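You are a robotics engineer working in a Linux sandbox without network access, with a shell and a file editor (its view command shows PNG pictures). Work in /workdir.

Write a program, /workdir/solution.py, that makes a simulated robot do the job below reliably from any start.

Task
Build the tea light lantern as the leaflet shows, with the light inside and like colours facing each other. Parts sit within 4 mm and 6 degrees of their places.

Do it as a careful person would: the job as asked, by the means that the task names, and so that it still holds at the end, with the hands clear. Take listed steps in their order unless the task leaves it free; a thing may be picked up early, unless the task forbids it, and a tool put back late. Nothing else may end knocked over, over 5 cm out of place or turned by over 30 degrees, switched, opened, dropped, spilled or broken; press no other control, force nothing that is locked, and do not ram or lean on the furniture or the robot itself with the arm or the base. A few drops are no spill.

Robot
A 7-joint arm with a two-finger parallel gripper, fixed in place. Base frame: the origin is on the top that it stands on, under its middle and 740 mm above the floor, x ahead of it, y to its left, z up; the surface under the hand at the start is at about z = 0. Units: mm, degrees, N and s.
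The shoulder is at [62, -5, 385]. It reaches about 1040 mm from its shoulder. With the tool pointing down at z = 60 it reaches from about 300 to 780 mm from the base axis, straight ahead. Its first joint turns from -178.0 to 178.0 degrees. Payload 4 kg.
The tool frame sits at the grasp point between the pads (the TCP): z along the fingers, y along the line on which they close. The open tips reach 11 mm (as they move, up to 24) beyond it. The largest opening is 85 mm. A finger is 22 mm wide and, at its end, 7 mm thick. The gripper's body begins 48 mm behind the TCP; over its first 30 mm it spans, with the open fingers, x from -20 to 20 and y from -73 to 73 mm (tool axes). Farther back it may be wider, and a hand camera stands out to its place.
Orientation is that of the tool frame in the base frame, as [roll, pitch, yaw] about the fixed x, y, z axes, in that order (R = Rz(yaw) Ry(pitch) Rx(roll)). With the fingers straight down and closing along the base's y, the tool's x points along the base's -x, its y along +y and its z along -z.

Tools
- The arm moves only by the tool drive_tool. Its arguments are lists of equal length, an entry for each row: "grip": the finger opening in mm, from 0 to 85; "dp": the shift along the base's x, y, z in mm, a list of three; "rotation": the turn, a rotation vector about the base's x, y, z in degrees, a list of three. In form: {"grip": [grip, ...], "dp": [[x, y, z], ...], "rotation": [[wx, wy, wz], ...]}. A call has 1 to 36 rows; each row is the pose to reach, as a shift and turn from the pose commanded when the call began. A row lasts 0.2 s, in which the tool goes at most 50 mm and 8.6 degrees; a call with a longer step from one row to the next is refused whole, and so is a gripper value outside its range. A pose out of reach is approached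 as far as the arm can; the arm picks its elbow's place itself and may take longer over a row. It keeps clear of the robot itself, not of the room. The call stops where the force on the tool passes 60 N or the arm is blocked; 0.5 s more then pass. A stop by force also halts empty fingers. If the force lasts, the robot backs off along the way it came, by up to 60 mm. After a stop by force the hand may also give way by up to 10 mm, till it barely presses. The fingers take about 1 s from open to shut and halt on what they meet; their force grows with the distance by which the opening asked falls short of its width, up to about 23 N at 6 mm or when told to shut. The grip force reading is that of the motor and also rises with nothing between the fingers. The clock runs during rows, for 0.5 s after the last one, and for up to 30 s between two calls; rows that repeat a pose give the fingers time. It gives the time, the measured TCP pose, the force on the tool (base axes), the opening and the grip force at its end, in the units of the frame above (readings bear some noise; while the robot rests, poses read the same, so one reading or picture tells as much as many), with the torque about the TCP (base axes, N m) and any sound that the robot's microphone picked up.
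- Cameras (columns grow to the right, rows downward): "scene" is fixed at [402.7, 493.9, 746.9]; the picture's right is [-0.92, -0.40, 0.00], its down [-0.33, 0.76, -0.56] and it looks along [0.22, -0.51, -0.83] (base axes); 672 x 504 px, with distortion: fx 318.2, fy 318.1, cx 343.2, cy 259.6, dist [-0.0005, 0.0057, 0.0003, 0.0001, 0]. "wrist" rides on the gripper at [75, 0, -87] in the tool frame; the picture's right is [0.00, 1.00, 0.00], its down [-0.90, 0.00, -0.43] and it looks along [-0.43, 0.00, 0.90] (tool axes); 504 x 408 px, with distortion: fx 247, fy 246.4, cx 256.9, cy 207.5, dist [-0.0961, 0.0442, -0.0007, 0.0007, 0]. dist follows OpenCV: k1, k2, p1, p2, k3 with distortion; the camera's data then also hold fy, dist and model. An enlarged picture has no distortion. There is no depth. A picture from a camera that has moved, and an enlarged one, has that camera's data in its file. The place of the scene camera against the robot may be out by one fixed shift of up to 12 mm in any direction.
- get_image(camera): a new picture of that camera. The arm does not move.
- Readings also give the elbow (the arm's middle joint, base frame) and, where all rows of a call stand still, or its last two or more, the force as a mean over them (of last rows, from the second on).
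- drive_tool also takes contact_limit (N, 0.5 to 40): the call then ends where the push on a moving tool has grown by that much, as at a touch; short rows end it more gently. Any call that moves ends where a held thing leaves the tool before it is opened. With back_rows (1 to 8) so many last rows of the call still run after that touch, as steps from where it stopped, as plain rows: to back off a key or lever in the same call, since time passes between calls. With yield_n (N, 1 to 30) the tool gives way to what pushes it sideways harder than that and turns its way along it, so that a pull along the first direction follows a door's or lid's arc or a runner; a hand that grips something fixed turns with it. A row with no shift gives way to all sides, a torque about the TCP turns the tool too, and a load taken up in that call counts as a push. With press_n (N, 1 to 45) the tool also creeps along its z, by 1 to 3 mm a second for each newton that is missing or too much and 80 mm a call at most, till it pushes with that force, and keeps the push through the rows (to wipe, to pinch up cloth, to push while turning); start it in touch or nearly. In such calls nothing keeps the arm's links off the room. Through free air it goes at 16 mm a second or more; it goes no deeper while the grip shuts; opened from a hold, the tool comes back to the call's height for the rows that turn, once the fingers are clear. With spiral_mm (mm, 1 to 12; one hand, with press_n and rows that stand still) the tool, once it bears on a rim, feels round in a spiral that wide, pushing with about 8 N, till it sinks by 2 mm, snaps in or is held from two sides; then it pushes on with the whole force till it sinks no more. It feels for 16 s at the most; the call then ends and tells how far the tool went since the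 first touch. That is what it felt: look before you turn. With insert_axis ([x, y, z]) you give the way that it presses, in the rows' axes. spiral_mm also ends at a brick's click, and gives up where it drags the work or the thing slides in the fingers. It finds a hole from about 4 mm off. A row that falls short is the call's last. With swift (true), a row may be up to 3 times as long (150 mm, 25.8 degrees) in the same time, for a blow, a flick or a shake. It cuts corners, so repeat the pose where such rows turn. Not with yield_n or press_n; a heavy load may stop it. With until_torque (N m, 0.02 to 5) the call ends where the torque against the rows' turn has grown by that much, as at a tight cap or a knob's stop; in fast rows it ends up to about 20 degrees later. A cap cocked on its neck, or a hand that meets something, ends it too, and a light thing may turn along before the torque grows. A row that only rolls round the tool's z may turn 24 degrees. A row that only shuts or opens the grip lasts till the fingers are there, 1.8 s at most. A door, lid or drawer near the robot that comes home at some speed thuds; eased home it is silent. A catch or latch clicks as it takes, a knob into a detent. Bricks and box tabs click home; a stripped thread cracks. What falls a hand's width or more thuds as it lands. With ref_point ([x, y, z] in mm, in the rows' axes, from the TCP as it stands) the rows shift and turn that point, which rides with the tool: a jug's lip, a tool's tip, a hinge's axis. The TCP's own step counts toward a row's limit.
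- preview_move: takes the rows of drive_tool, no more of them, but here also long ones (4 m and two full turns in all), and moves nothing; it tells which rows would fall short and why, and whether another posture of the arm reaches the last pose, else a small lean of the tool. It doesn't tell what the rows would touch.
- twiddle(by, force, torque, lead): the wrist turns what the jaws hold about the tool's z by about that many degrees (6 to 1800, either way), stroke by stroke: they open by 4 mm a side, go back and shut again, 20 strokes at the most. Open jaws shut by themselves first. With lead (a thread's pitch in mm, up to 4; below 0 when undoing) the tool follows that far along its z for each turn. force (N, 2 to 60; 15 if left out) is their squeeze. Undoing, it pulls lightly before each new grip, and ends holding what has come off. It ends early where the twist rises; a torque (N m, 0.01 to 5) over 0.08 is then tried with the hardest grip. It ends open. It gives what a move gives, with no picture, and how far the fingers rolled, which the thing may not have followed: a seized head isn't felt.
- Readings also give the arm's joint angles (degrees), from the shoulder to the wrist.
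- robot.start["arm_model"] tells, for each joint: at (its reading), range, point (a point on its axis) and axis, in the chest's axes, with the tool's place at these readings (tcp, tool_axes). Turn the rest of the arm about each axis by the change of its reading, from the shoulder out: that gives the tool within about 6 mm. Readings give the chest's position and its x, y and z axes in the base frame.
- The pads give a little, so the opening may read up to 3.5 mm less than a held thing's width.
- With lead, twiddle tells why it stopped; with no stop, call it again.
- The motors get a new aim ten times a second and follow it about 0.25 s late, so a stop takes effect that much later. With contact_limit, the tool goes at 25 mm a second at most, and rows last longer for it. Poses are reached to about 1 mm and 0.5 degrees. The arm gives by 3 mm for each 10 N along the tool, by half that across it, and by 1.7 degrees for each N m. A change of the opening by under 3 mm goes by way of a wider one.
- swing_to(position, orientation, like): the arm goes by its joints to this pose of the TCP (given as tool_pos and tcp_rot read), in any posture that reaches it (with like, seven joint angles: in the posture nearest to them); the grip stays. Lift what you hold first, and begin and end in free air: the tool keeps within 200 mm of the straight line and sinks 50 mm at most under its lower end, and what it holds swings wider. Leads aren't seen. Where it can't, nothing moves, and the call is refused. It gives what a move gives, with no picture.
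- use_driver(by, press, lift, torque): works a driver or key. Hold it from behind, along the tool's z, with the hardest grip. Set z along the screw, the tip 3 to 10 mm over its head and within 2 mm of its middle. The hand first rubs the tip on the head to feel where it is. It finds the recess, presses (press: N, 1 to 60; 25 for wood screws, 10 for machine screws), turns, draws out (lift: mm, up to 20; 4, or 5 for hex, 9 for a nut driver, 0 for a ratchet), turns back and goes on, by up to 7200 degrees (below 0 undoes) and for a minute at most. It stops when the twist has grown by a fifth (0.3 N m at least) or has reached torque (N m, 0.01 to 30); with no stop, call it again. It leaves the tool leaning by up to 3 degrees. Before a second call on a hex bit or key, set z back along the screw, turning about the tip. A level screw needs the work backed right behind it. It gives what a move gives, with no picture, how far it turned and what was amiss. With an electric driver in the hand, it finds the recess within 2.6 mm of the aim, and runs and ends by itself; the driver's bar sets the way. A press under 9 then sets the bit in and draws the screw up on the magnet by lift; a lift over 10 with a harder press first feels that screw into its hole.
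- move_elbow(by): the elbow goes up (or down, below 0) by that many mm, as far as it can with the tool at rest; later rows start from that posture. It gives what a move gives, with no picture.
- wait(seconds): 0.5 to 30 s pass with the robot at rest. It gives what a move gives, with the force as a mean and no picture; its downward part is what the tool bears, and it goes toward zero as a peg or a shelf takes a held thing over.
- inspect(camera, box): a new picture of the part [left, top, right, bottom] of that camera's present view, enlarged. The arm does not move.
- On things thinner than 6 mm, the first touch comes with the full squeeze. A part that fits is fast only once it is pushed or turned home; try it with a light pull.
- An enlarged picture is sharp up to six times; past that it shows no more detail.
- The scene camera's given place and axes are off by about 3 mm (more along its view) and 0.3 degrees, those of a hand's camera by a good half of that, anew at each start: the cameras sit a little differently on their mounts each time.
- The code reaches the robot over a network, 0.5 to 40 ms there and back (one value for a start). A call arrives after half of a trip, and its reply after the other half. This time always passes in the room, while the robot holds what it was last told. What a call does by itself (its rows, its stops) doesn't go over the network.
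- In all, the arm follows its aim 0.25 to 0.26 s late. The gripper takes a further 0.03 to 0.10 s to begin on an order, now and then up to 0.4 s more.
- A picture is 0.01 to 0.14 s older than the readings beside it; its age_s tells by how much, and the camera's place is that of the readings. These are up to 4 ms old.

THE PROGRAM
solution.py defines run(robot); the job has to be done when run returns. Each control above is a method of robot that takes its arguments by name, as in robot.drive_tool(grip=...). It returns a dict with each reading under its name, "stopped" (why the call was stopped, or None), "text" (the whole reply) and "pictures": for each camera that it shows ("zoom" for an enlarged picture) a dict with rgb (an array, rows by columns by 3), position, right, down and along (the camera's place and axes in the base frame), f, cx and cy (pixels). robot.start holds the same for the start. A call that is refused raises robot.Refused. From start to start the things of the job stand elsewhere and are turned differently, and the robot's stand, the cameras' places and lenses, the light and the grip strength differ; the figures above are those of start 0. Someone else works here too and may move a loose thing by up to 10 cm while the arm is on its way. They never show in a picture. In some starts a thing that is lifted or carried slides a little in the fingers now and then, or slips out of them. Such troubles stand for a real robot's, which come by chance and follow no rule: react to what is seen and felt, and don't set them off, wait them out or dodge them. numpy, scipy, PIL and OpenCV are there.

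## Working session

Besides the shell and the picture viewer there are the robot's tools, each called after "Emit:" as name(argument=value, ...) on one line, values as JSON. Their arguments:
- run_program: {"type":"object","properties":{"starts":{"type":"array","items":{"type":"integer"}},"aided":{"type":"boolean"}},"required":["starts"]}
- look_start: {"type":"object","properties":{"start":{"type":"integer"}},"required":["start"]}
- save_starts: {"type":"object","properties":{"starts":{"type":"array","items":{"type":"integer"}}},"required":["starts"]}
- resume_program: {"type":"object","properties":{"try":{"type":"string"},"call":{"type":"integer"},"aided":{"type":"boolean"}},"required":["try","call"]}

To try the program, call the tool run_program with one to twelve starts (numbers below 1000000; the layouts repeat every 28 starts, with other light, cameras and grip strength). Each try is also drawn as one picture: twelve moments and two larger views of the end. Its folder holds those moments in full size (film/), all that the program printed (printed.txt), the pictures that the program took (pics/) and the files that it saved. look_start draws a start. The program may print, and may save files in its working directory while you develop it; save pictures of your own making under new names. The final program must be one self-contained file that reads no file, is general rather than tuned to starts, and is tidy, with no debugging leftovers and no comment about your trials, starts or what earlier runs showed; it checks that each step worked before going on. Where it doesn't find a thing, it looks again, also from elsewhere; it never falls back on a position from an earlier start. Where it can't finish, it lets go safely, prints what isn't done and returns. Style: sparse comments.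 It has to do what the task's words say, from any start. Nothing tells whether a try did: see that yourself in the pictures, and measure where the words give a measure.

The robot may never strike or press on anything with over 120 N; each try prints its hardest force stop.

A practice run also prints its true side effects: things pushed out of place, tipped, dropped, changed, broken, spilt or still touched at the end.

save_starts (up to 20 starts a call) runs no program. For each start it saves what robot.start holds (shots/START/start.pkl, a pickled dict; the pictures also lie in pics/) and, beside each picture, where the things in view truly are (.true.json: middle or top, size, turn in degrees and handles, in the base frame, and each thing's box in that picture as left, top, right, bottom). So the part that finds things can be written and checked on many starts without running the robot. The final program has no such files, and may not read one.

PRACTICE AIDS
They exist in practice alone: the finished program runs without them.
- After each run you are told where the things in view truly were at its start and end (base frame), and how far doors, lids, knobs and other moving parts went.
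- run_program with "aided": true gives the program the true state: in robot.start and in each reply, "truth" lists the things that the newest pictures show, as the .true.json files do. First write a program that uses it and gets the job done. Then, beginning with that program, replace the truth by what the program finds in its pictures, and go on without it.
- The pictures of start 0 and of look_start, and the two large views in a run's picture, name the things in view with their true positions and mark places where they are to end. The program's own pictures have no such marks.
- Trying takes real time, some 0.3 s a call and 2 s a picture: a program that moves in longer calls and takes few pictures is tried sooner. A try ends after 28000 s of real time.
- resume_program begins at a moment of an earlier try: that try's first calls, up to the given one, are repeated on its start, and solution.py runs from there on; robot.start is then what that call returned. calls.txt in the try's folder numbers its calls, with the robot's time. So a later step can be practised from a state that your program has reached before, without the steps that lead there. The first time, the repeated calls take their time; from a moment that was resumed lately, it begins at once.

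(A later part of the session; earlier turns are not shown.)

```bash
cd /workdir && sed -n 1,420p solution.py
```

```text
"""Builds the tea light lantern: light, four posts, red panels, blue panels, roof.

Poses are 4x4 matrices in the base frame (mm, degrees). The kit frame has its origin under the
plinth's middle, x towards the rack of posts and y away from the leaflet.
"""
import contextlib
import functools
import itertools
import operator
from dataclasses import dataclass, field, replace

import cv2
import numpy as np
from numpy.linalg import inv, norm
from scipy.interpolate import CubicSpline
from scipy.spatial.transform import Rotation

# ---------------------------------------------------------------- poses

FLIP = np.diag([1.0, -1.0, -1.0, 1.0])
first = operator.itemgetter(0)


def pose(p=(0, 0, 0), yaw=0, tilt=(0, 0)):
    return nudge(np.r_[p, 0, 0, yaw]) @ nudge(np.r_[0, 0, 0, tilt, 0])


def nudge(d):
    """Pose(s) from a shift and a rotation vector."""
    d = np.asarray(d, float)
    T = np.tile(np.eye(4), d.shape[:-1] + (1, 1))
    T[..., :3, :3] = Rotation.from_rotvec(np.radians(d[..., 3:])).as_matrix()
    T[..., :3, 3] = d[..., :3]
    return T


def rotvec(R):
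    return Rotation.from_matrix(R[:3, :3]).as_rotvec(degrees=True)


def apply(T, P):
    return np.asarray(P, float) @ T[:3, :3].T + T[:3, 3]


def shifted(T, d):
    T = T.copy()
    T[:3, 3] += d
    return T


def raised(T, dz):
    return shifted(T, (0, 0, dz))


def unit(v):
    return v / (norm(v, axis=-1, keepdims=True) + 1e-9)


def wrap(angle):
    return (angle + 180) % 360 - 180


def lean(T):
    return np.degrees(np.arccos(np.clip(T[2, 2], -1, 1)))


def heading(T):
    """Yaw of a pose that is a turn about the vertical followed by a tilt."""
    return np.degrees(np.arctan2(T[1, 0] - T[0, 1], T[0, 0] + T[1, 1]))


def apart(A, B, point=(0, 0, 0)):
    """Distance at a point and angle between two poses."""
    return norm(apply(A, point) - apply(B, point)), norm(rotvec(inv(A) @ B))


def rigid(A):
    u, _, vt = np.linalg.svd(A)
    return u @ vt


def grown(box, margin):
    return np.add(box, (-margin, margin) * 3)


def box_points(boxes, pitch):
    """Points on the faces of boxes given as (x0, x1, y0, y1, z0, z1)."""
    points = []
    for b in boxes:
        lo, hi = np.array(b[::2], float), np.array(b[1::2], float)
        axes = [np.linspace(a, c, 2 + int((c - a) / pitch)) for a, c in zip(lo, hi)]
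        grid = np.stack(np.meshgrid(*axes), -1).reshape(-1, 3)
        points.append(grid[((grid == lo) | (grid == hi)).any(1)])
    return np.vstack(points)


def clearance(points, solids, least=1000):
    """Least distance from points to solids, each a (pose, box); negative inside."""
    for T, b in solids:
        Q = T[:3, :3].T @ points.T - (T[:3, 3] @ T[:3, :3])[:, None]
        out = np.maximum(np.array(b)[::2, None] - Q, Q - np.array(b)[1::2, None])
        out = out[:, out.max(0) < least]
        least = (norm(np.maximum(out, 0), axis=0) + np.minimum(out.max(0), 0)).min(initial=least)
    return least


class Failure(Exception):
    pass


# ---------------------------------------------------------------- the robot

SHOULDER = np.array([60.0, 0.0, 385.0])
UPPER_ARM, FOREARM, HAND = 420.8, 314.3, 309.5
STAND = [(np.eye(4), b) for b in ((-95, 130, -135, 225, 0, 102), (10, 110, -50, 50, 0, 440),
                                  (-105, -15, 120, 210, 0, 900))]


def finger_reach(gap):
    """How far the finger tips stand out beyond the TCP."""
    return 24 - 57.15 * (0.996 - np.sqrt(1 - (gap / 114.3 - 0.088) ** 2))


def finger_boxes(gap):
    tip, half = finger_reach(gap), gap / 2
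    one = [(-11, 11, half, half + 7.5, tip - 38, tip), (-12, 12, half + 5, half + 14, tip - 42, tip - 14),
           (-19, 19, half + 2, half + 30, -55, tip - 40)]
    return one + [(a, b, -d, -c, e, f) for a, b, c, d, e, f in one]


@functools.cache
def hand_points(gap, pitch=17):
    near = finger_boxes(gap) + [(-20, 20, -73, 73, -78, -48), (50, 100, -22, 22, -120, -72),
                                (-70, -35, -22, 22, -130, -75), (-38, 38, -60, 60, -100, -78)]
    far = [(-42, 42, -42, 42, -350, -100), (30, 90, -50, 50, -200, -135)]
    return np.vstack([box_points(near, pitch), box_points(far, 2 * pitch)])


def bearing(T):
    """Direction of the wrist, seen from the shoulder."""
    wrist = T[:3, 3] - HAND * T[:3, 2] - SHOULDER
    return np.degrees(np.arctan2(wrist[1], wrist[0]))


def top_elbow(T):
    """Wrist and highest elbow for a tool pose, from the shoulder; None if out of reach."""
    wrist = T[:3, 3] - HAND * T[:3, 2] - SHOULDER
    d = norm(wrist)
    if not 252 < d < 727 or np.hypot(*wrist[:2]) < 150:
        return None
    along = wrist / d
    up = np.array([0, 0, 1.0]) - along * along[2]
    a = (d * d + UPPER_ARM ** 2 - FOREARM ** 2) / (2 * d)
    return wrist, along * a + up / norm(up) * np.sqrt(UPPER_ARM ** 2 - a * a)


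def elbow_off(T, elbow):
    links = top_elbow(T)
    return np.zeros(3) if links is None else SHOULDER + links[1] - elbow


def strain(T):
    """Cost of a tool pose for the arm: 0 at ease, infinite beyond its joints' ranges."""
    links = top_elbow(T) if T[2, 2] < -0.2 else None
    if links is None:
        return np.inf
    wrist, elbow = links
    x, y, z = (wrist - elbow) / FOREARM
    c, s = wrist[:2] / np.hypot(*wrist[:2])
    R = np.array([(c * z, s * z, -c * x - s * y), (-s, c, 0), (x, y, z)]) @ T[:3, :3]
    droop, bend = np.degrees([np.arcsin(R[0, 2]), np.arccos(min(R[2, 2], 1))])
    twist = abs(wrap(180 - heading(R)) + np.degrees(np.arctan2(R[1, 2], max(R[0, 2], 0.2))))
    if bend > 110 or twist > 160 or droop < -10:  # bent backwards, the wrist would flip over
        return np.inf
    d = norm(wrist)
    return (0.7 * max(0, d - 700) + 0.5 * max(0, 280 - d) + max(0, bend - 95) + 0.8 * max(0, 10 - droop)
            + 0.3 * max(0, twist - 110) + 0.01 * twist)


def to_coords(T, near=None):
    """Position, yaw and tilt of a tool pose; yaw is unwrapped about `near` or the arm's bearing."""
    near = bearing(T) if near is None else near
    yaw = near + wrap(heading(T @ FLIP) - near)
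    return np.r_[T[:3, 3], yaw, rotvec(pose(yaw=-yaw) @ T @ FLIP)[:2]]


def from_coords(q):
    return pose(q[:3], q[3], q[4:]) @ FLIP


def steps(waypoints, step=40, turn=8):
    """Tool poses along straight legs between waypoints in coordinates."""
    poses = []
    for a, b in zip(waypoints, waypoints[1:]):
        n = int(np.ceil(max(norm(b[:3] - a[:3]) / step, norm(b[3:] - a[3:]) / turn) - 1e-6))
        poses += [from_coords(a + (b - a) * (i + 1) / n) for i in range(n)]
    return poses


def lifted(q, z):
    """Coordinates raised towards a height, as far as they stay in reach."""
    while z > q[2] and strain(from_coords(np.r_[q[:2], z, q[3:]])) == np.inf:
        z -= 15
    return np.r_[q[:2], max(z, q[2]), q[3:]]


def plain_ways(start, goal):
    """Waypoints up, across and down, the lowest first."""
    middle = (start[:2] + goal[:2]) / 2 - SHOULDER[:2]
    easy = SHOULDER[:2] + middle * 450 / norm(middle)
    for z in min(start[2], goal[2]) + np.arange(0, 301, 30):
        turns = [[np.r_[xy, z, start[3:]], np.r_[xy, z, goal[3:]]] for xy in (goal[:2], start[:2], easy)]
        upright = [np.r_[q[:2], z, q[3], 0, 0] for q in (start, goal)]
        for via in [[], *turns, upright]:
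            yield [start, lifted(start, z), *via, lifted(goal, z), goal]


def detours(start, goal):
    """Waypoints that leave and enter cramped places sideways."""
    dice = np.random.default_rng(0)
    for _ in range(600):
        a, b = (lifted(q, q[2] + dice.uniform(0, 250)) for q in (start, goal))
        via = [np.r_[q[:2], 270, q[3], 0, 0] + dice.normal(0, (70, 70, 30, 25, 8, 8)) for q in (start, goal)]
        yield [start, a, *via, b, goal]


def is_clear(way, points, solids, margin):
    """Whether a way is in reach and, between its first and last leg, keeps `points` off the solids."""
    poses = [from_coords(way[1])] + steps(way[1:-1], 18, 8)
    return (all(strain(T) < np.inf for T in poses[1:])
            and all(clearance(np.vstack([apply(T, points) for T in poses[k::4]]), solids, margin + 1) > margin
                    for k in range(min(4, len(poses)))))


class Arm:
    def __init__(self, robot):
        self.robot = robot
        self.read(robot.start)
        self.aim = self.T.copy()
        self.opening = 85.0
        self.yaw = bearing(self.T) + robot.start["joint angles"][6]

    def read(self, reply):
        self.reply = reply
        self.T = np.eye(4)
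        self.T[:3, :3] = Rotation.from_euler("xyz", reply["tcp_rot"], degrees=True).as_matrix()
        self.T[:3, 3] = reply["tool_pos"]
        self.gap = reply["finger_gap"]

    def coords(self):
        return to_coords(self.aim, self.yaw)

    def drive(self, poses, **options):
        """Runs through the poses; False if the arm was stopped or fell short."""
        for k in range(0, len(poses), 36):
            rows, begin = poses[k:k + 36], self.aim
            self.read(self.robot.drive_tool(
                grip=[float(self.opening)] * len(rows),
                dp=[(T[:3, 3] - begin[:3, 3]).tolist() for T in rows],
                rotation=[rotvec(T[:3, :3] @ begin[:3, :3].T).tolist() for T in rows], **options))
            short = "out of reach" in self.reply["text"] and norm(self.T[:3, 3] - rows[-1][:3, 3]) > 6
            done = not (self.reply["stopped"] or short)
            if not done:
                miss = [norm(T[:3, 3] - self.T[:3, 3]) + norm(rotvec(inv(T) @ self.T)) for T in rows]
                rows = rows[:int(np.argmin(miss)) + 1]
            for T in rows:
                self.yaw = to_coords(T, self.yaw)[3]
            self.aim = rows[-1].copy()
            if not done:
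                way = self.aim[:3, 3] - begin[:3, 3]
                if "row's line" in (self.reply["stopped"] or "") and norm(way) > 0:
                    self.aim[:3, 3] += way * ((self.T[:3, 3] - self.aim[:3, 3]) @ way) / (way @ way)
                else:
                    self.aim = self.T.copy()
                return False
        return True

    def follow(self, waypoints, step=40, **options):
        poses = steps(waypoints, step) or [self.aim]
        return self.drive(poses + poses[-1:], **options)

    def line(self, T, step=40, **options):
        return self.follow([self.coords(), to_coords(T, self.yaw)], step, **options)

    def slide(self, d, step=30, **options):
        return self.line(shifted(self.aim, d), step, **options)

    def rise(self, z):
        self.slide((0, 0, max(0, z - self.T[2, 3])))

    def servo(self, T, tolerance, point=(0, 0, 0), **options):
        """Corrects the aim until `point`, given in the tool frame, reads where T would put it."""
        for _ in range(7):
            at = apply(self.T, point)
            shift, turn = apply(T, point) - at, rotvec(T[:3, :3] @ self.T[:3, :3].T)
            if norm(shift[:2]) < tolerance and abs(shift[2]) < 1.5 and norm(turn) < 0.5:
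                break
            gain = 1 if norm(shift) > 3 else 0.6
            move = nudge(np.r_[at + gain * shift, turn * (norm(turn) > 0.25)]) @ pose(-at)
            if not self.line(move @ self.aim, 12, **options):
                return False
        return True

    def grip(self, opening):
        self.opening = opening
        self.drive([self.aim] * 2)

    def foresee(self, joints, T):
        """The joint angles and the elbow after a short move to T, by the least change of the joints."""
        model = self.robot.start["arm_model"]
        for _ in range(3):
            M, points, axes = pose(self.robot.start["chest position"]), [], []
            for point, axis, turn in zip(model["point"], unit(np.array(model["axis"])), joints - model["at"]):
                points.append(apply(M, point))
                axes.append(M[:3, :3] @ axis)
                M = M @ nudge(np.r_[point, turn * axis]) @ pose(-np.array(point))
            tcp, R = apply(M, model["tcp"]), M[:3, :3] @ np.transpose(model["tool_axes"])
            jacobian = np.c_[np.radians(np.cross(axes, tcp - points)), axes].T
            joints = joints + np.linalg.pinv(jacobian) @ np.r_[T[:3, 3] - tcp, rotvec(T[:3, :3] @ R.T)]
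        return joints, points[3]

    def lift_elbow(self):
        """Turning the hand swings the elbow out sideways, where it could meet the room."""
        off = elbow_off(self.T, self.reply["elbow"])
        if norm(off) > 70 and off[2] > 3:
            self.read(self.robot.move_elbow(by=float(off[2] + 10)))

    def unwind(self):
        """Swings back to an easy posture, high up, when the wrist has flipped over or reached a stop."""
        roll, bend, twist = self.reply["joint angles"][4:]
        if (bend < 0 and abs(roll) > 90) or abs(bend) > 115 or abs(twist) > 173:
            self.rise(420)
            yaw = float(bearing(self.T))
            with contextlib.suppress(self.robot.Refused):
                self.read(self.robot.swing_to(position=apply(pose(yaw=yaw), (500, 0, 420)).tolist(),
                                              orientation=[180, 0, yaw], like=[yaw, 25, 0, 80, 0, 75, 0]))
                self.aim, self.yaw = self.T.copy(), yaw

    def travel(self, waypoints):
        """Follows a route, with halts to keep the elbow up; False if the arm was stopped."""
        self.lift_elbow()
        piece, joints = [], np.array(self.reply["joint angles"])
        for T in steps(waypoints) or [self.aim]:
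            piece.append(T)
            joints, elbow = self.foresee(joints, T)
            if norm(elbow_off(T, elbow)) > 95 and len(piece) > 1:
                if not self.drive(piece):
                    return False
                self.lift_elbow()
                piece, joints = [], np.array(self.reply["joint angles"])
        return self.drive(piece + [T])

# ---------------------------------------------------------------- the parts

WHITE, GOLD, RED, BLUE, DARK, EDGE, HIDDEN = range(7)


def edge(a, b, one, two, tone, count=None):
    """Samples along an edge: point, direction, the normals of its two faces, tone and weight."""
    count = count or int(np.clip(norm(b - a) / 4, 3, 10))
    points = a + (b - a) * ((np.arange(count) + 1) / (count + 1))[:, None]
    weight = 0.3 if count == 1 else 1.5 / count ** 0.7
    return np.c_[points, np.tile(np.r_[unit(b - a), one, two, tone, weight], (count, 1))]


def sides(outline):
    ahead = np.roll(outline, -1, 0)
    return ahead, unit(np.c_[(ahead - outline)[:, ::-1] * (1, -1), np.zeros(len(outline))])


def rim(outline, z, tone, up=1):
    """The level edges of an outline, which runs anticlockwise round a body, clockwise round a hole."""
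    count = 1 if len(outline) > 20 else None
    return np.vstack([edge(np.r_[a, z], np.r_[b, z], (0, 0, up), n, tone, count)
                      for a, b, n in zip(outline, *sides(outline))])


def prism(outline, z0, z1, tone):
    normals = sides(outline)[1]
    rails = [edge(np.r_[a, z0], np.r_[a, z1], m, n, tone)
             for a, m, n in zip(outline, np.roll(normals, 1, 0), normals) if np.cross(m, n)[2] > 0]
    return np.vstack(rails + [rim(outline, z0, tone, -1), rim(outline, z1, tone)])


def lathe(radii, heights, count, tone, weight):
    """Samples of a smooth round surface; they have no direction."""
    z = np.linspace(heights[0], heights[-1], 2 * count + 1)[1::2]
    ring, rows = circle(1), []
    for r, slope, level in zip(*(CubicSpline(heights, radii)(z, order) for order in (0, 1)), z):
        n = unit(np.c_[ring, np.full(48, -slope)])
        rows.append(np.c_[ring * r, np.full(48, level), 0 * n, n, n, np.tile([tone, weight], (48, 1))])
    return np.vstack(rows)


def circle(radius, count=48):
    angles = np.arange(count) * 2 * np.pi / count
    return radius * np.c_[np.cos(angles), np.sin(angles)]


def oblong(a, b=None):
    return np.array([[1, -1], [1, 1], [-1, 1], [-1, -1]]) * np.array([a, b or a], float)


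def block(a, z0, z1):
    return -a, a, -a, a, z0, z1


def patch(points, normal, area):
    """Samples of a coloured surface: point and normal, which is as long as the sample's area."""
    return np.c_[points, np.broadcast_to(np.multiply(normal, area / len(points)), np.shape(points))]


def turned(rows, yaws):
    """Copies of edge or surface samples, turned about z."""
    n = min(rows.shape[1], 12)
    return np.vstack([np.c_[apply(pose(yaw=yaw), rows[:, :n].reshape(-1, 3)).reshape(-1, n), rows[:, n:]]
                      for yaw in yaws])


def lattice(x, y, z):
```

Emit:
run_program(starts=[7,1000,1001,1002,1003,1004,1005,1006,1007,1008,1009,1010], aided=false)

```text
start 7: the simulator could not run this start; take another

start 1000: the program ran to its end; ended at 468 s after 378 calls; force stops 0; side effects: none; picture: runs/038_start1000/film.png
truly, at the start (base frame, mm): battery tea light middle [630.0, 6.0, 27.0], turned 161.0 degrees; grooved lantern post middle [625.0, 165.0, 70.0], turned 0.0 degrees; grooved lantern post middle [678.0, 165.0, 70.0], turned 0.0 degrees; grooved lantern post middle [731.0, 165.0, 70.0], turned 0.0 degrees; grooved lantern post middle [784.0, 165.0, 70.0], turned 0.0 degrees; red window panel middle [375.0, 170.0, 58.0], turned -90.0 degrees; blue window panel middle [325.0, 170.0, 58.0], turned -90.0 degrees; red window panel middle [275.0, 170.0, 58.0], turned -90.0 degrees; blue window panel middle [225.0, 170.0, 58.0], turned -90.0 degrees; stepped lantern roof middle [254.0, 45.0, 33.0], turned 173.0 degrees; lantern leaflet middle [497.0, -154.0, 133.0], turned -179.0 degrees; marble lantern plinth middle [500.0, 135.0, 23.0], turned -180.0 degrees; black project board middle [500.0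, 110.0, 15.0], turned -180.0 degrees
truly, at the end (base frame, mm): grooved lantern post middle [458.0, 177.0, 74.0], turned -90.0 degrees; grooved lantern post middle [458.0, 93.0, 74.0], turned 1.0 degrees; grooved lantern post middle [542.0, 176.0, 74.0], turned 180.0 degrees; grooved lantern post middle [542.0, 93.0, 74.0], turned 90.0 degrees; blue window panel middle [542.0, 135.0, 82.0], turned -90.0 degrees; red window panel middle [501.0, 176.0, 82.0], turned 180.0 degrees; blue window panel middle [458.0, 135.0, 82.0], turned -90.0 degrees; stepped lantern roof middle [500.0, 135.0, 149.0], turned -180.0 degrees; marble lantern plinth middle [500.0, 135.0, 23.0], turned 180.0 degrees; black project board middle [500.0, 110.0, 15.0], turned 180.0 degrees; lantern leaflet middle [497.0, -154.0, 133.0], turned -179.0 degrees
The lantern is built.

start 1001: the program ran to its end; ended at 414 s after 340 calls; force stops 0; side effects: none; picture: runs/038_start1001/film.png
truly, at the start (base frame, mm): battery tea light middle [417.0, 82.0, 27.0], turned -92.0 degrees; grooved lantern post middle [625.0, 215.0, 70.0], turned 0.0 degrees; grooved lantern post middle [678.0, 215.0, 70.0], turned 0.0 degrees; grooved lantern post middle [731.0, 215.0, 70.0], turned 0.0 degrees; grooved lantern post middle [784.0, 215.0, 70.0], turned 0.0 degrees; red window panel middle [375.0, 220.0, 58.0], turned -90.0 degrees; blue window panel middle [325.0, 220.0, 58.0], turned -90.0 degrees; red window panel middle [275.0, 220.0, 58.0], turned -90.0 degrees; blue window panel middle [225.0, 220.0, 58.0], turned -90.0 degrees; stepped lantern roof middle [268.0, 77.0, 33.0], turned -170.0 degrees; lantern leaflet middle [572.0, -104.0, 133.0], turned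 -177.0 degrees; marble lantern plinth middle [500.0, 185.0, 23.0], turned -180.0 degrees; black project board middle [500.0, 160.0, 15.0], turned -180.0 degrees
truly, at the end (base frame, mm): grooved lantern post middle [457.0, 228.0, 74.0], turned -90.0 degrees; grooved lantern post middle [541.0, 228.0, 74.0], turned 180.0 degrees; grooved lantern post middle [457.0, 143.0, 74.0], turned 0.0 degrees; grooved lantern post middle [541.0, 143.0, 74.0], turned 90.0 degrees; blue window panel middle [541.0, 186.0, 82.0], turned -90.0 degrees; red window panel middle [499.0, 228.0, 82.0], turned -180.0 degrees; blue window panel middle [457.0, 185.0, 82.0], turned -90.0 degrees; stepped lantern roof middle [500.0, 186.0, 149.0], turned -180.0 degrees; marble lantern plinth middle [499.0, 186.0, 23.0], turned -180.0 degrees; black project board middle [500.0, 160.0, 15.0], turned 180.0 degrees; lantern leaflet middle [572.0, -104.0, 133.0], turned -177.0 degrees
The lantern is built.

start 1002: the program ran to its end; ended at 425 s after 324 calls; force stops 0; side effects: none; picture: runs/038_start1002/film.png
truly, at the start (base frame, mm): battery tea light middle [657.0, 318.0, 23.0], turned -25.0 degrees; grooved lantern post middle [625.0, 215.0, 70.0], turned 0.0 degrees; grooved lantern post middle [678.0, 215.0, 70.0], turned 0.0 degrees; grooved lantern post middle [731.0, 215.0, 70.0], turned 0.0 degrees; grooved lantern post middle [784.0, 215.0, 70.0], turned 0.0 degrees; red window panel middle [375.0, 220.0, 58.0], turned -90.0 degrees; blue window panel middle [325.0, 220.0, 58.0], turned -90.0 degrees; red window panel middle [275.0, 220.0, 58.0], turned -90.0 degrees; blue window panel middle [225.0, 220.0, 58.0], turned -90.0 degrees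; stepped lantern roof middle [234.0, 85.0, 33.0], turned -57.0 degrees; lantern leaflet middle [500.0, -110.0, 133.0], turned 180.0 degrees; marble lantern plinth middle [500.0, 185.0, 23.0], turned -180.0 degrees
truly, at the end (base frame, mm): grooved lantern post middle [458.0, 227.0, 74.0], turned -90.0 degrees; grooved lantern post middle [542.0, 228.0, 74.0], turned -180.0 degrees; grooved lantern post middle [543.0, 144.0, 74.0], turned 90.0 degrees; red window panel middle [500.0, 227.0, 82.0], turned -180.0 degrees; blue window panel middle [542.0, 186.0, 82.0], turned -90.0 degrees; stepped lantern roof middle [500.0, 186.0, 149.0], turned -90.0 degrees; marble lantern plinth middle [500.0, 186.0, 23.0], turned -180.0 degrees; black project board middle [500.0, 160.0, 15.0], turned 180.0 degrees; lantern leaflet middle [500.0, -110.0, 133.0], turned 180.0 degrees
The lantern is built.

start 1003: the program ran to its end; ended at 406 s after 302 calls; force stops 0; side effects: none; picture: runs/038_start1003/film.png
truly, at the start (base frame, mm): battery tea light middle [345.0, 339.0, 27.0], turned 90.0 degrees; grooved lantern post middle [375.0, 235.0, 70.0], turned 180.0 degrees; grooved lantern post middle [322.0, 235.0, 70.0], turned 180.0 degrees; grooved lantern post middle [269.0, 235.0, 70.0], turned 180.0 degrees; grooved lantern post middle [216.0, 235.0, 70.0], turned 180.0 degrees; red window panel middle [625.0, 230.0, 58.0], turned 90.0 degrees; blue window panel middle [675.0, 230.0, 58.0], turned 90.0 degrees; red window panel middle [725.0, 230.0, 58.0], turned 90.0 degrees; blue window panel middle [775.0, 230.0, 58.0], turned 90.0 degrees; stepped lantern roof middle [736.0, 344.0, 33.0], turned -180.0 degrees; marble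 lantern plinth middle [500.0, 265.0, 23.0], turned 0.0 degrees; black project board middle [500.0, 290.0, 15.0], turned 0.0 degrees
truly, at the end (base frame, mm): grooved lantern post middle [458.0, 306.0, 74.0], turned -91.0 degrees; grooved lantern post middle [542.0, 222.0, 74.0], turned 90.0 degrees; grooved lantern post middle [458.0, 223.0, 74.0], turned 0.0 degrees; red window panel middle [499.0, 222.0, 82.0], turned -1.0 degrees; blue window panel middle [457.0, 265.0, 82.0], turned -90.0 degrees; stepped lantern roof middle [501.0, 265.0, 149.0], turned 180.0 degrees; marble lantern plinth middle [500.0, 264.0, 23.0], turned 0.0 degrees; black project board middle [500.0, 290.0, 15.0], turned 0.0 degrees; lantern leaflet middle [505.0, 555.0, 133.0], turned 1.0 degrees
The lantern is built.

start 1004: the program ran to its end; ended at 533 s after 391 calls; force stops 0; side effects: none; picture: runs/038_start1004/film.png
truly, at the start (base frame, mm): battery tea light middle [164.0, 286.0, 23.0], turned 5.0 degrees; grooved lantern post middle [375.0, 235.0, 70.0], turned 180.0 degrees; grooved lantern post middle [322.0, 235.0, 70.0], turned 180.0 degrees; grooved lantern post middle [269.0, 235.0, 70.0], turned 180.0 degrees; grooved lantern post middle [216.0, 235.0, 70.0], turned 180.0 degrees; red window panel middle [625.0, 230.0, 58.0], turned 90.0 degrees; blue window panel middle [675.0, 230.0, 58.0], turned 90.0 degrees; red window panel middle [725.0, 230.0, 58.0], turned 90.0 degrees; blue window panel middle [775.0, 230.0, 58.0], turned 90.0 degrees; stepped lantern roof middle [693.0, 346.0, 33.0], turned -92.0 degrees
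truly, at the end (base frame, mm): grooved lantern post middle [459.0, 307.0, 74.0], turned -89.0 degrees; grooved lantern post middle [543.0, 224.0, 74.0], turned 90.0 degrees; grooved lantern post middle [459.0, 223.0, 74.0], turned 0.0 degrees; red window panel middle [501.0, 224.0, 82.0], turned 0.0 degrees; blue window panel middle [459.0, 266.0, 82.0], turned -90.0 degrees; stepped lantern roof middle [501.0, 266.0, 149.0], turned -90.0 degrees; marble lantern plinth middle [500.0, 265.0, 23.0], turned 0.0 degrees; black project board middle [500.0, 290.0, 15.0], turned 0.0 degrees; lantern leaflet middle [487.0, 556.0, 133.0], turned 1.0 degrees
The lantern is built.

start 1005: the program ran to its end; ended at 398 s after 312 calls; force stops 0; side effects: none; picture: runs/038_start1005/film.png
truly, at the start (base frame, mm): battery tea light middle [787.0, 102.0, 27.0], turned -111.0 degrees; grooved lantern post middle [675.0, 215.0, 70.0], turned 0.0 degrees; grooved lantern post middle [728.0, 215.0, 70.0], turned 0.0 degrees; grooved lantern post middle [781.0, 215.0, 70.0], turned 0.0 degrees; grooved lantern post middle [834.0, 215.0, 70.0], turned 0.0 degrees; red window panel middle [425.0, 220.0, 58.0], turned -90.0 degrees; blue window panel middle [375.0, 220.0, 58.0], turned -90.0 degrees; red window panel middle [325.0, 220.0, 58.0], turned -90.0 degrees; blue window panel middle [275.0, 220.0, 58.0], turned -90.0 degrees; stepped lantern roof middle [389.0, 87.0, 33.0], turned 121.0 degrees; marble lantern plinth middle [550.0, 185.0, 23.0], turned -180.0 degrees; black project board middle [550.0, 160.0, 15.0], turned -180.0 degrees; lantern leaflet middle [552.0, -112.0, 133.0], turned -179.0 degrees
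truly, at the end (base frame, mm): grooved lantern post middle [509.0, 227.0, 74.0], turned -89.0 degrees; grooved lantern post middle [593.0, 227.0, 74.0], turned -180.0 degrees; grooved lantern post middle [509.0, 144.0, 74.0], turned -1.0 degrees; grooved lantern post middle [593.0, 143.0, 74.0], turned 90.0 degrees; red window panel middle [551.0, 227.0, 82.0], turned -180.0 degrees; blue window panel middle [509.0, 185.0, 82.0], turned -90.0 degrees; stepped lantern roof middle [549.0, 185.0, 149.0], turned 90.0 degrees; marble lantern plinth middle [551.0, 186.0, 23.0], turned -180.0 degrees; black project board middle [550.0, 160.0, 15.0], turned -180.0 degrees; lantern leaflet middle [552.0, -112.0, 133.0], turned -179.0 degrees
The lantern is built.

start 1006: the program ran to its end; ended at 407 s after 313 calls; force stops 0; side effects: none; picture: runs/038_start1006/film.png
truly, at the start (base frame, mm): battery tea light middle [394.0, 166.0, 27.0], turned 73.0 degrees; grooved lantern post middle [375.0, 235.0, 70.0], turned 180.0 degrees; grooved lantern post middle [322.0, 235.0, 70.0], turned 180.0 degrees; grooved lantern post middle [269.0, 235.0, 70.0], turned 180.0 degrees; grooved lantern post middle [216.0, 235.0, 70.0], turned 180.0 degrees; red window panel middle [625.0, 230.0, 58.0], turned 90.0 degrees; blue window panel middle [675.0, 230.0, 58.0], turned 90.0 degrees; red window panel middle [725.0, 230.0, 58.0], turned 90.0 degrees; blue window panel middle [775.0, 230.0, 58.0], turned 90.0 degrees; stepped lantern roof middle [699.0, 340.0, 33.0], turned -90.0 degrees; marble lantern plinth middle [500.0, 265.0, 23.0], turned 0.0 degrees; black project board middle [500.0, 290.0, 15.0], turned 0.0 degrees
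truly, at the end (base frame, mm): grooved lantern post middle [542.0, 307.0, 74.0], turned -178.0 degrees; grooved lantern post middle [458.0, 307.0, 74.0], turned -89.0 degrees; red window panel middle [500.0, 307.0, 82.0], turned 0.0 degrees; stepped lantern roof middle [501.0, 264.0, 149.0], turned -89.0 degrees; marble lantern plinth middle [500.0, 265.0, 23.0], turned 0.0 degrees; black project board middle [500.0, 290.0, 15.0], turned 0.0 degrees; lantern leaflet middle [504.0, 556.0, 133.0], turned 0.0 degrees
The lantern is built.

start 1007: the program ran to its end; ended at 475 s after 382 calls; force stops 0; side effects: none; picture: runs/038_start1007/film.png
truly, at the start (base frame, mm): battery tea light middle [762.0, 147.0, 27.0], turned -24.0 degrees; grooved lantern post middle [675.0, 215.0, 70.0], turned 0.0 degrees; grooved lantern post middle [728.0, 215.0, 70.0], turned 0.0 degrees; grooved lantern post middle [781.0, 215.0, 70.0], turned 0.0 degrees; grooved lantern post middle [834.0, 215.0, 70.0], turned 0.0 degrees; red window panel middle [425.0, 220.0, 58.0], turned -90.0 degrees; blue window panel middle [375.0, 220.0, 58.0], turned -90.0 degrees; red window panel middle [325.0, 220.0, 58.0], turned -90.0 degrees; blue window panel middle [275.0, 220.0, 58.0], turned -90.0 degrees; stepped lantern roof middle [365.0, 85.0, 33.0], turned -180.0 degrees; lantern leaflet middle [565.0, -103.0, 133.0], turned -179.0 degrees; marble lantern plinth middle [550.0, 185.0, 23.0], turned -180.0 degrees; black project board middle [550.0, 160.0, 15.0], turned -180.0 degrees
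truly, at the end (base frame, mm): grooved lantern post middle [507.0, 227.0, 74.0], turned -90.0 degrees; grooved lantern post middle [592.0, 227.0, 74.0], turned -180.0 degrees; grooved lantern post middle [508.0, 143.0, 74.0], turned 1.0 degrees; grooved lantern post middle [592.0, 143.0, 74.0], turned 91.0 degrees; red window panel middle [550.0, 227.0, 82.0], turned 180.0 degrees; blue window panel middle [508.0, 186.0, 82.0], turned -89.0 degrees; stepped lantern roof middle [551.0, 186.0, 149.0], turned -179.0 degrees; marble lantern plinth middle [550.0, 185.0, 23.0], turned -180.0 degrees; black project board middle [550.0, 160.0, 15.0], turned -180.0 degrees; lantern leaflet middle [565.0, -103.0, 133.0], turned -179.0 degrees
The lantern is built.

start 1008: the program ran to its end; ended at 429 s after 335 calls; force stops 0; side effects: none; picture: runs/038_start1008/film.png
truly, at the start (base frame, mm): battery tea light middle [124.0, 325.0, 19.0], turned -51.0 degrees; grooved lantern post middle [375.0, 235.0, 70.0], turned 180.0 degrees; grooved lantern post middle [322.0, 235.0, 70.0], turned 180.0 degrees; grooved lantern post middle [269.0, 235.0, 70.0], turned 180.0 degrees; grooved lantern post middle [216.0, 235.0, 70.0], turned 180.0 degrees; red window panel middle [625.0, 230.0, 58.0], turned 90.0 degrees; blue window panel middle [675.0, 230.0, 58.0], turned 90.0 degrees; red window panel middle [725.0, 230.0, 58.0], turned 90.0 degrees; blue window panel middle [775.0, 230.0, 58.0], turned 90.0 degrees; stepped lantern roof middle [755.0, 369.0, 33.0], turned -56.0 degrees; marble lantern plinth middle [500.0, 265.0, 23.0], turned 0.0 degrees; black project board middle [500.0, 290.0, 15.0], turned 0.0 degrees
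truly, at the end (base frame, mm): grooved lantern post middle [541.0, 223.0, 74.0], turned 90.0 degrees; grooved lantern post middle [457.0, 223.0, 74.0], turned 0.0 degrees; red window panel middle [499.0, 223.0, 82.0], turned 0.0 degrees; stepped lantern roof middle [500.0, 265.0, 149.0], turned -90.0 degrees; marble lantern plinth middle [500.0, 265.0, 23.0], turned 0.0 degrees; black project board middle [500.0, 290.0, 15.0], turned 0.0 degrees; lantern leaflet middle [504.0, 565.0, 133.0], turned 1.0 degrees
The lantern is built.

start 1009: the program ran to its end; ended at 416 s after 325 calls; force stops 0; side effects: none; picture: runs/038_start1009/film.png
truly, at the start (base frame, mm): battery tea light middle [764.0, 170.0, 27.0], turned -100.0 degrees; grooved lantern post middle [675.0, 215.0, 70.0], turned 0.0 degrees; grooved lantern post middle [728.0, 215.0, 70.0], turned 0.0 degrees; grooved lantern post middle [781.0, 215.0, 70.0], turned 0.0 degrees; grooved lantern post middle [834.0, 215.0, 70.0], turned 0.0 degrees; red window panel middle [425.0, 220.0, 58.0], turned -90.0 degrees; blue window panel middle [375.0, 220.0, 58.0], turned -90.0 degrees; red window panel middle [325.0, 220.0, 58.0], turned -90.0 degrees; blue window panel middle [275.0, 220.0, 58.0], turned -90.0 degrees; stepped lantern roof middle [365.0, 85.0, 33.0], turned -180.0 degrees; lantern leaflet middle [625.0, -112.0, 133.0], turned 178.0 degrees; marble lantern plinth middle [550.0, 185.0, 23.0], turned -180.0 degrees; black project board middle [550.0, 160.0, 15.0], turned -180.0 degrees
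truly, at the end (base frame, mm): grooved lantern post middle [508.0, 227.0, 74.0], turned -90.0 degrees; grooved lantern post middle [593.0, 226.0, 74.0], turned -179.0 degrees; grooved lantern post middle [508.0, 142.0, 74.0], turned 0.0 degrees; grooved lantern post middle [593.0, 142.0, 74.0], turned 90.0 degrees; blue window panel middle [508.0, 185.0, 82.0], turned -90.0 degrees; red window panel middle [550.0, 226.0, 82.0], turned 180.0 degrees; stepped lantern roof middle [550.0, 186.0, 149.0], turned -179.0 degrees; marble lantern plinth middle [550.0, 184.0, 23.0], turned 180.0 degrees; black project board middle [550.0, 160.0, 15.0], turned 180.0 degrees; lantern leaflet middle [625.0, -112.0, 133.0], turned 178.0 degrees
The lantern is built.

start 1010: the program ran to its end; ended at 438 s after 369 calls; force stops 0; side effects: none; picture: runs/038_start1010/film.png
truly, at the start (base frame, mm): battery tea light middle [551.0, 286.0, 27.0], turned 102.0 degrees; grooved lantern post middle [625.0, 215.0, 70.0], turned 0.0 degrees; grooved lantern post middle [678.0, 215.0, 70.0], turned 0.0 degrees; grooved lantern post middle [731.0, 215.0, 70.0], turned 0.0 degrees; grooved lantern post middle [784.0, 215.0, 70.0], turned 0.0 degrees; red window panel middle [375.0, 220.0, 58.0], turned -90.0 degrees; blue window panel middle [325.0, 220.0, 58.0], turned -90.0 degrees; red window panel middle [275.0, 220.0, 58.0], turned -90.0 degrees; blue window panel middle [225.0, 220.0, 58.0], turned -90.0 degrees; stepped lantern roof middle [252.0, 68.0, 33.0], turned -168.0 degrees; marble lantern plinth middle [500.0, 185.0, 23.0], turned -180.0 degrees; black project board middle [500.0, 160.0, 15.0], turned -180.0 degrees
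truly, at the end (base frame, mm): grooved lantern post middle [458.0, 227.0, 74.0], turned -90.0 degrees; grooved lantern post middle [542.0, 226.0, 74.0], turned -180.0 degrees; grooved lantern post middle [458.0, 142.0, 74.0], turned 0.0 degrees; grooved lantern post middle [542.0, 142.0, 74.0], turned 90.0 degrees; blue window panel middle [542.0, 185.0, 82.0], turned -90.0 degrees; red window panel middle [499.0, 226.0, 82.0], turned 179.0 degrees; blue window panel middle [458.0, 185.0, 82.0], turned -90.0 degrees; stepped lantern roof middle [500.0, 185.0, 149.0], turned 180.0 degrees; marble lantern plinth middle [500.0, 184.0, 23.0], turned 180.0 degrees; black project board middle [500.0, 160.0, 15.0], turned -180.0 degrees; lantern leaflet middle [500.0, -110.0, 133.0], turned 180.0 degrees
The lantern is built.
```

View /workdir/runs/038_start1000/film.png

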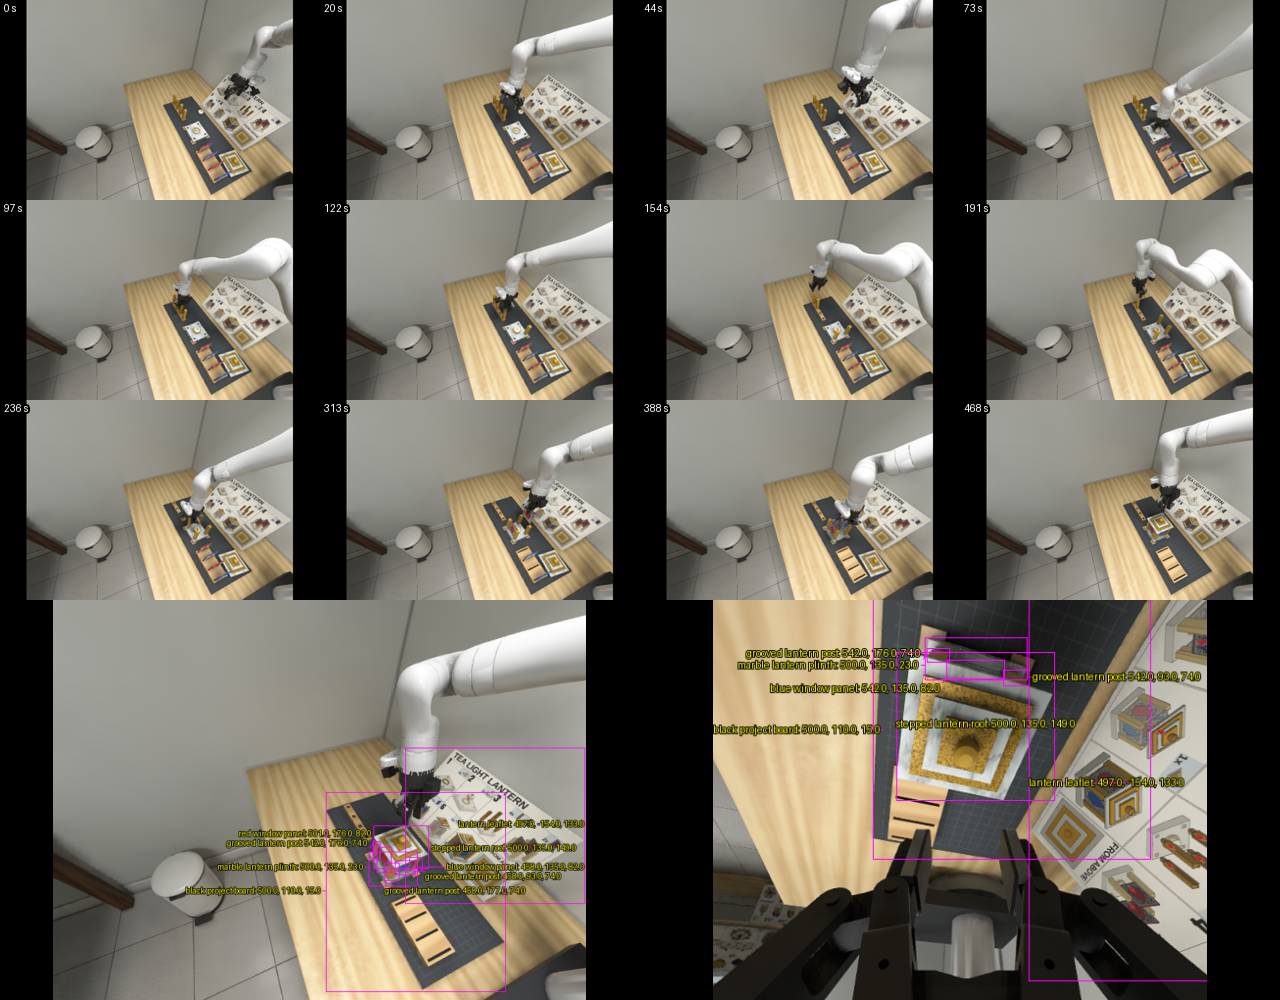

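```bash
cd /workdir && ls runs/038_start1000 runs/038_start1000/film && ls runs/038_start1000/pics | wc -l && ls runs/038_start1000/pics | tail -8 && head -30 runs/038_start1000/calls.txt && cat runs/038_start1000/printed.txt
```

```text
runs/038_start1000:
calls.txt
film
film.png
pics
printed.txt
solution.py

runs/038_start1000/film:
00_0s.png
01_20s.png
02_44s.png
03_73s.png
04_97s.png
05_122s.png
06_154s.png
07_191s.png
08_236s.png
09_313s.png
10_388s.png
11_468s.png
238
411_zoom.json
411_zoom.png
417_zoom.json
417_zoom.png
420_zoom.json
420_zoom.png
421_zoom.json
421_zoom.png
1 0.1 s get_image
2 0.1 s get_image
3 4.6 s move_elbow
4 8.0 s drive_tool
5 13.4 s drive_tool
6 14.9 s move_elbow
7 15.8 s drive_tool
8 15.8 s get_image
9 16.3 s inspect
10 16.6 s inspect
11 18.2 s drive_tool
12 18.2 s inspect
13 19.5 s move_elbow
14 21.4 s drive_tool
15 21.5 s inspect
16 23.3 s drive_tool
17 23.3 s inspect
18 25.7 s drive_tool
19 25.7 s inspect
20 28.3 s drive_tool
21 28.3 s inspect
22 30.3 s drive_tool
23 31.7 s move_elbow
24 32.7 s drive_tool
25 32.7 s inspect
26 38.0 s drive_tool
27 38.1 s inspect
28 40.1 s drive_tool
29 40.1 s get_image
30 42.5 s inspect
The lantern is built.
```

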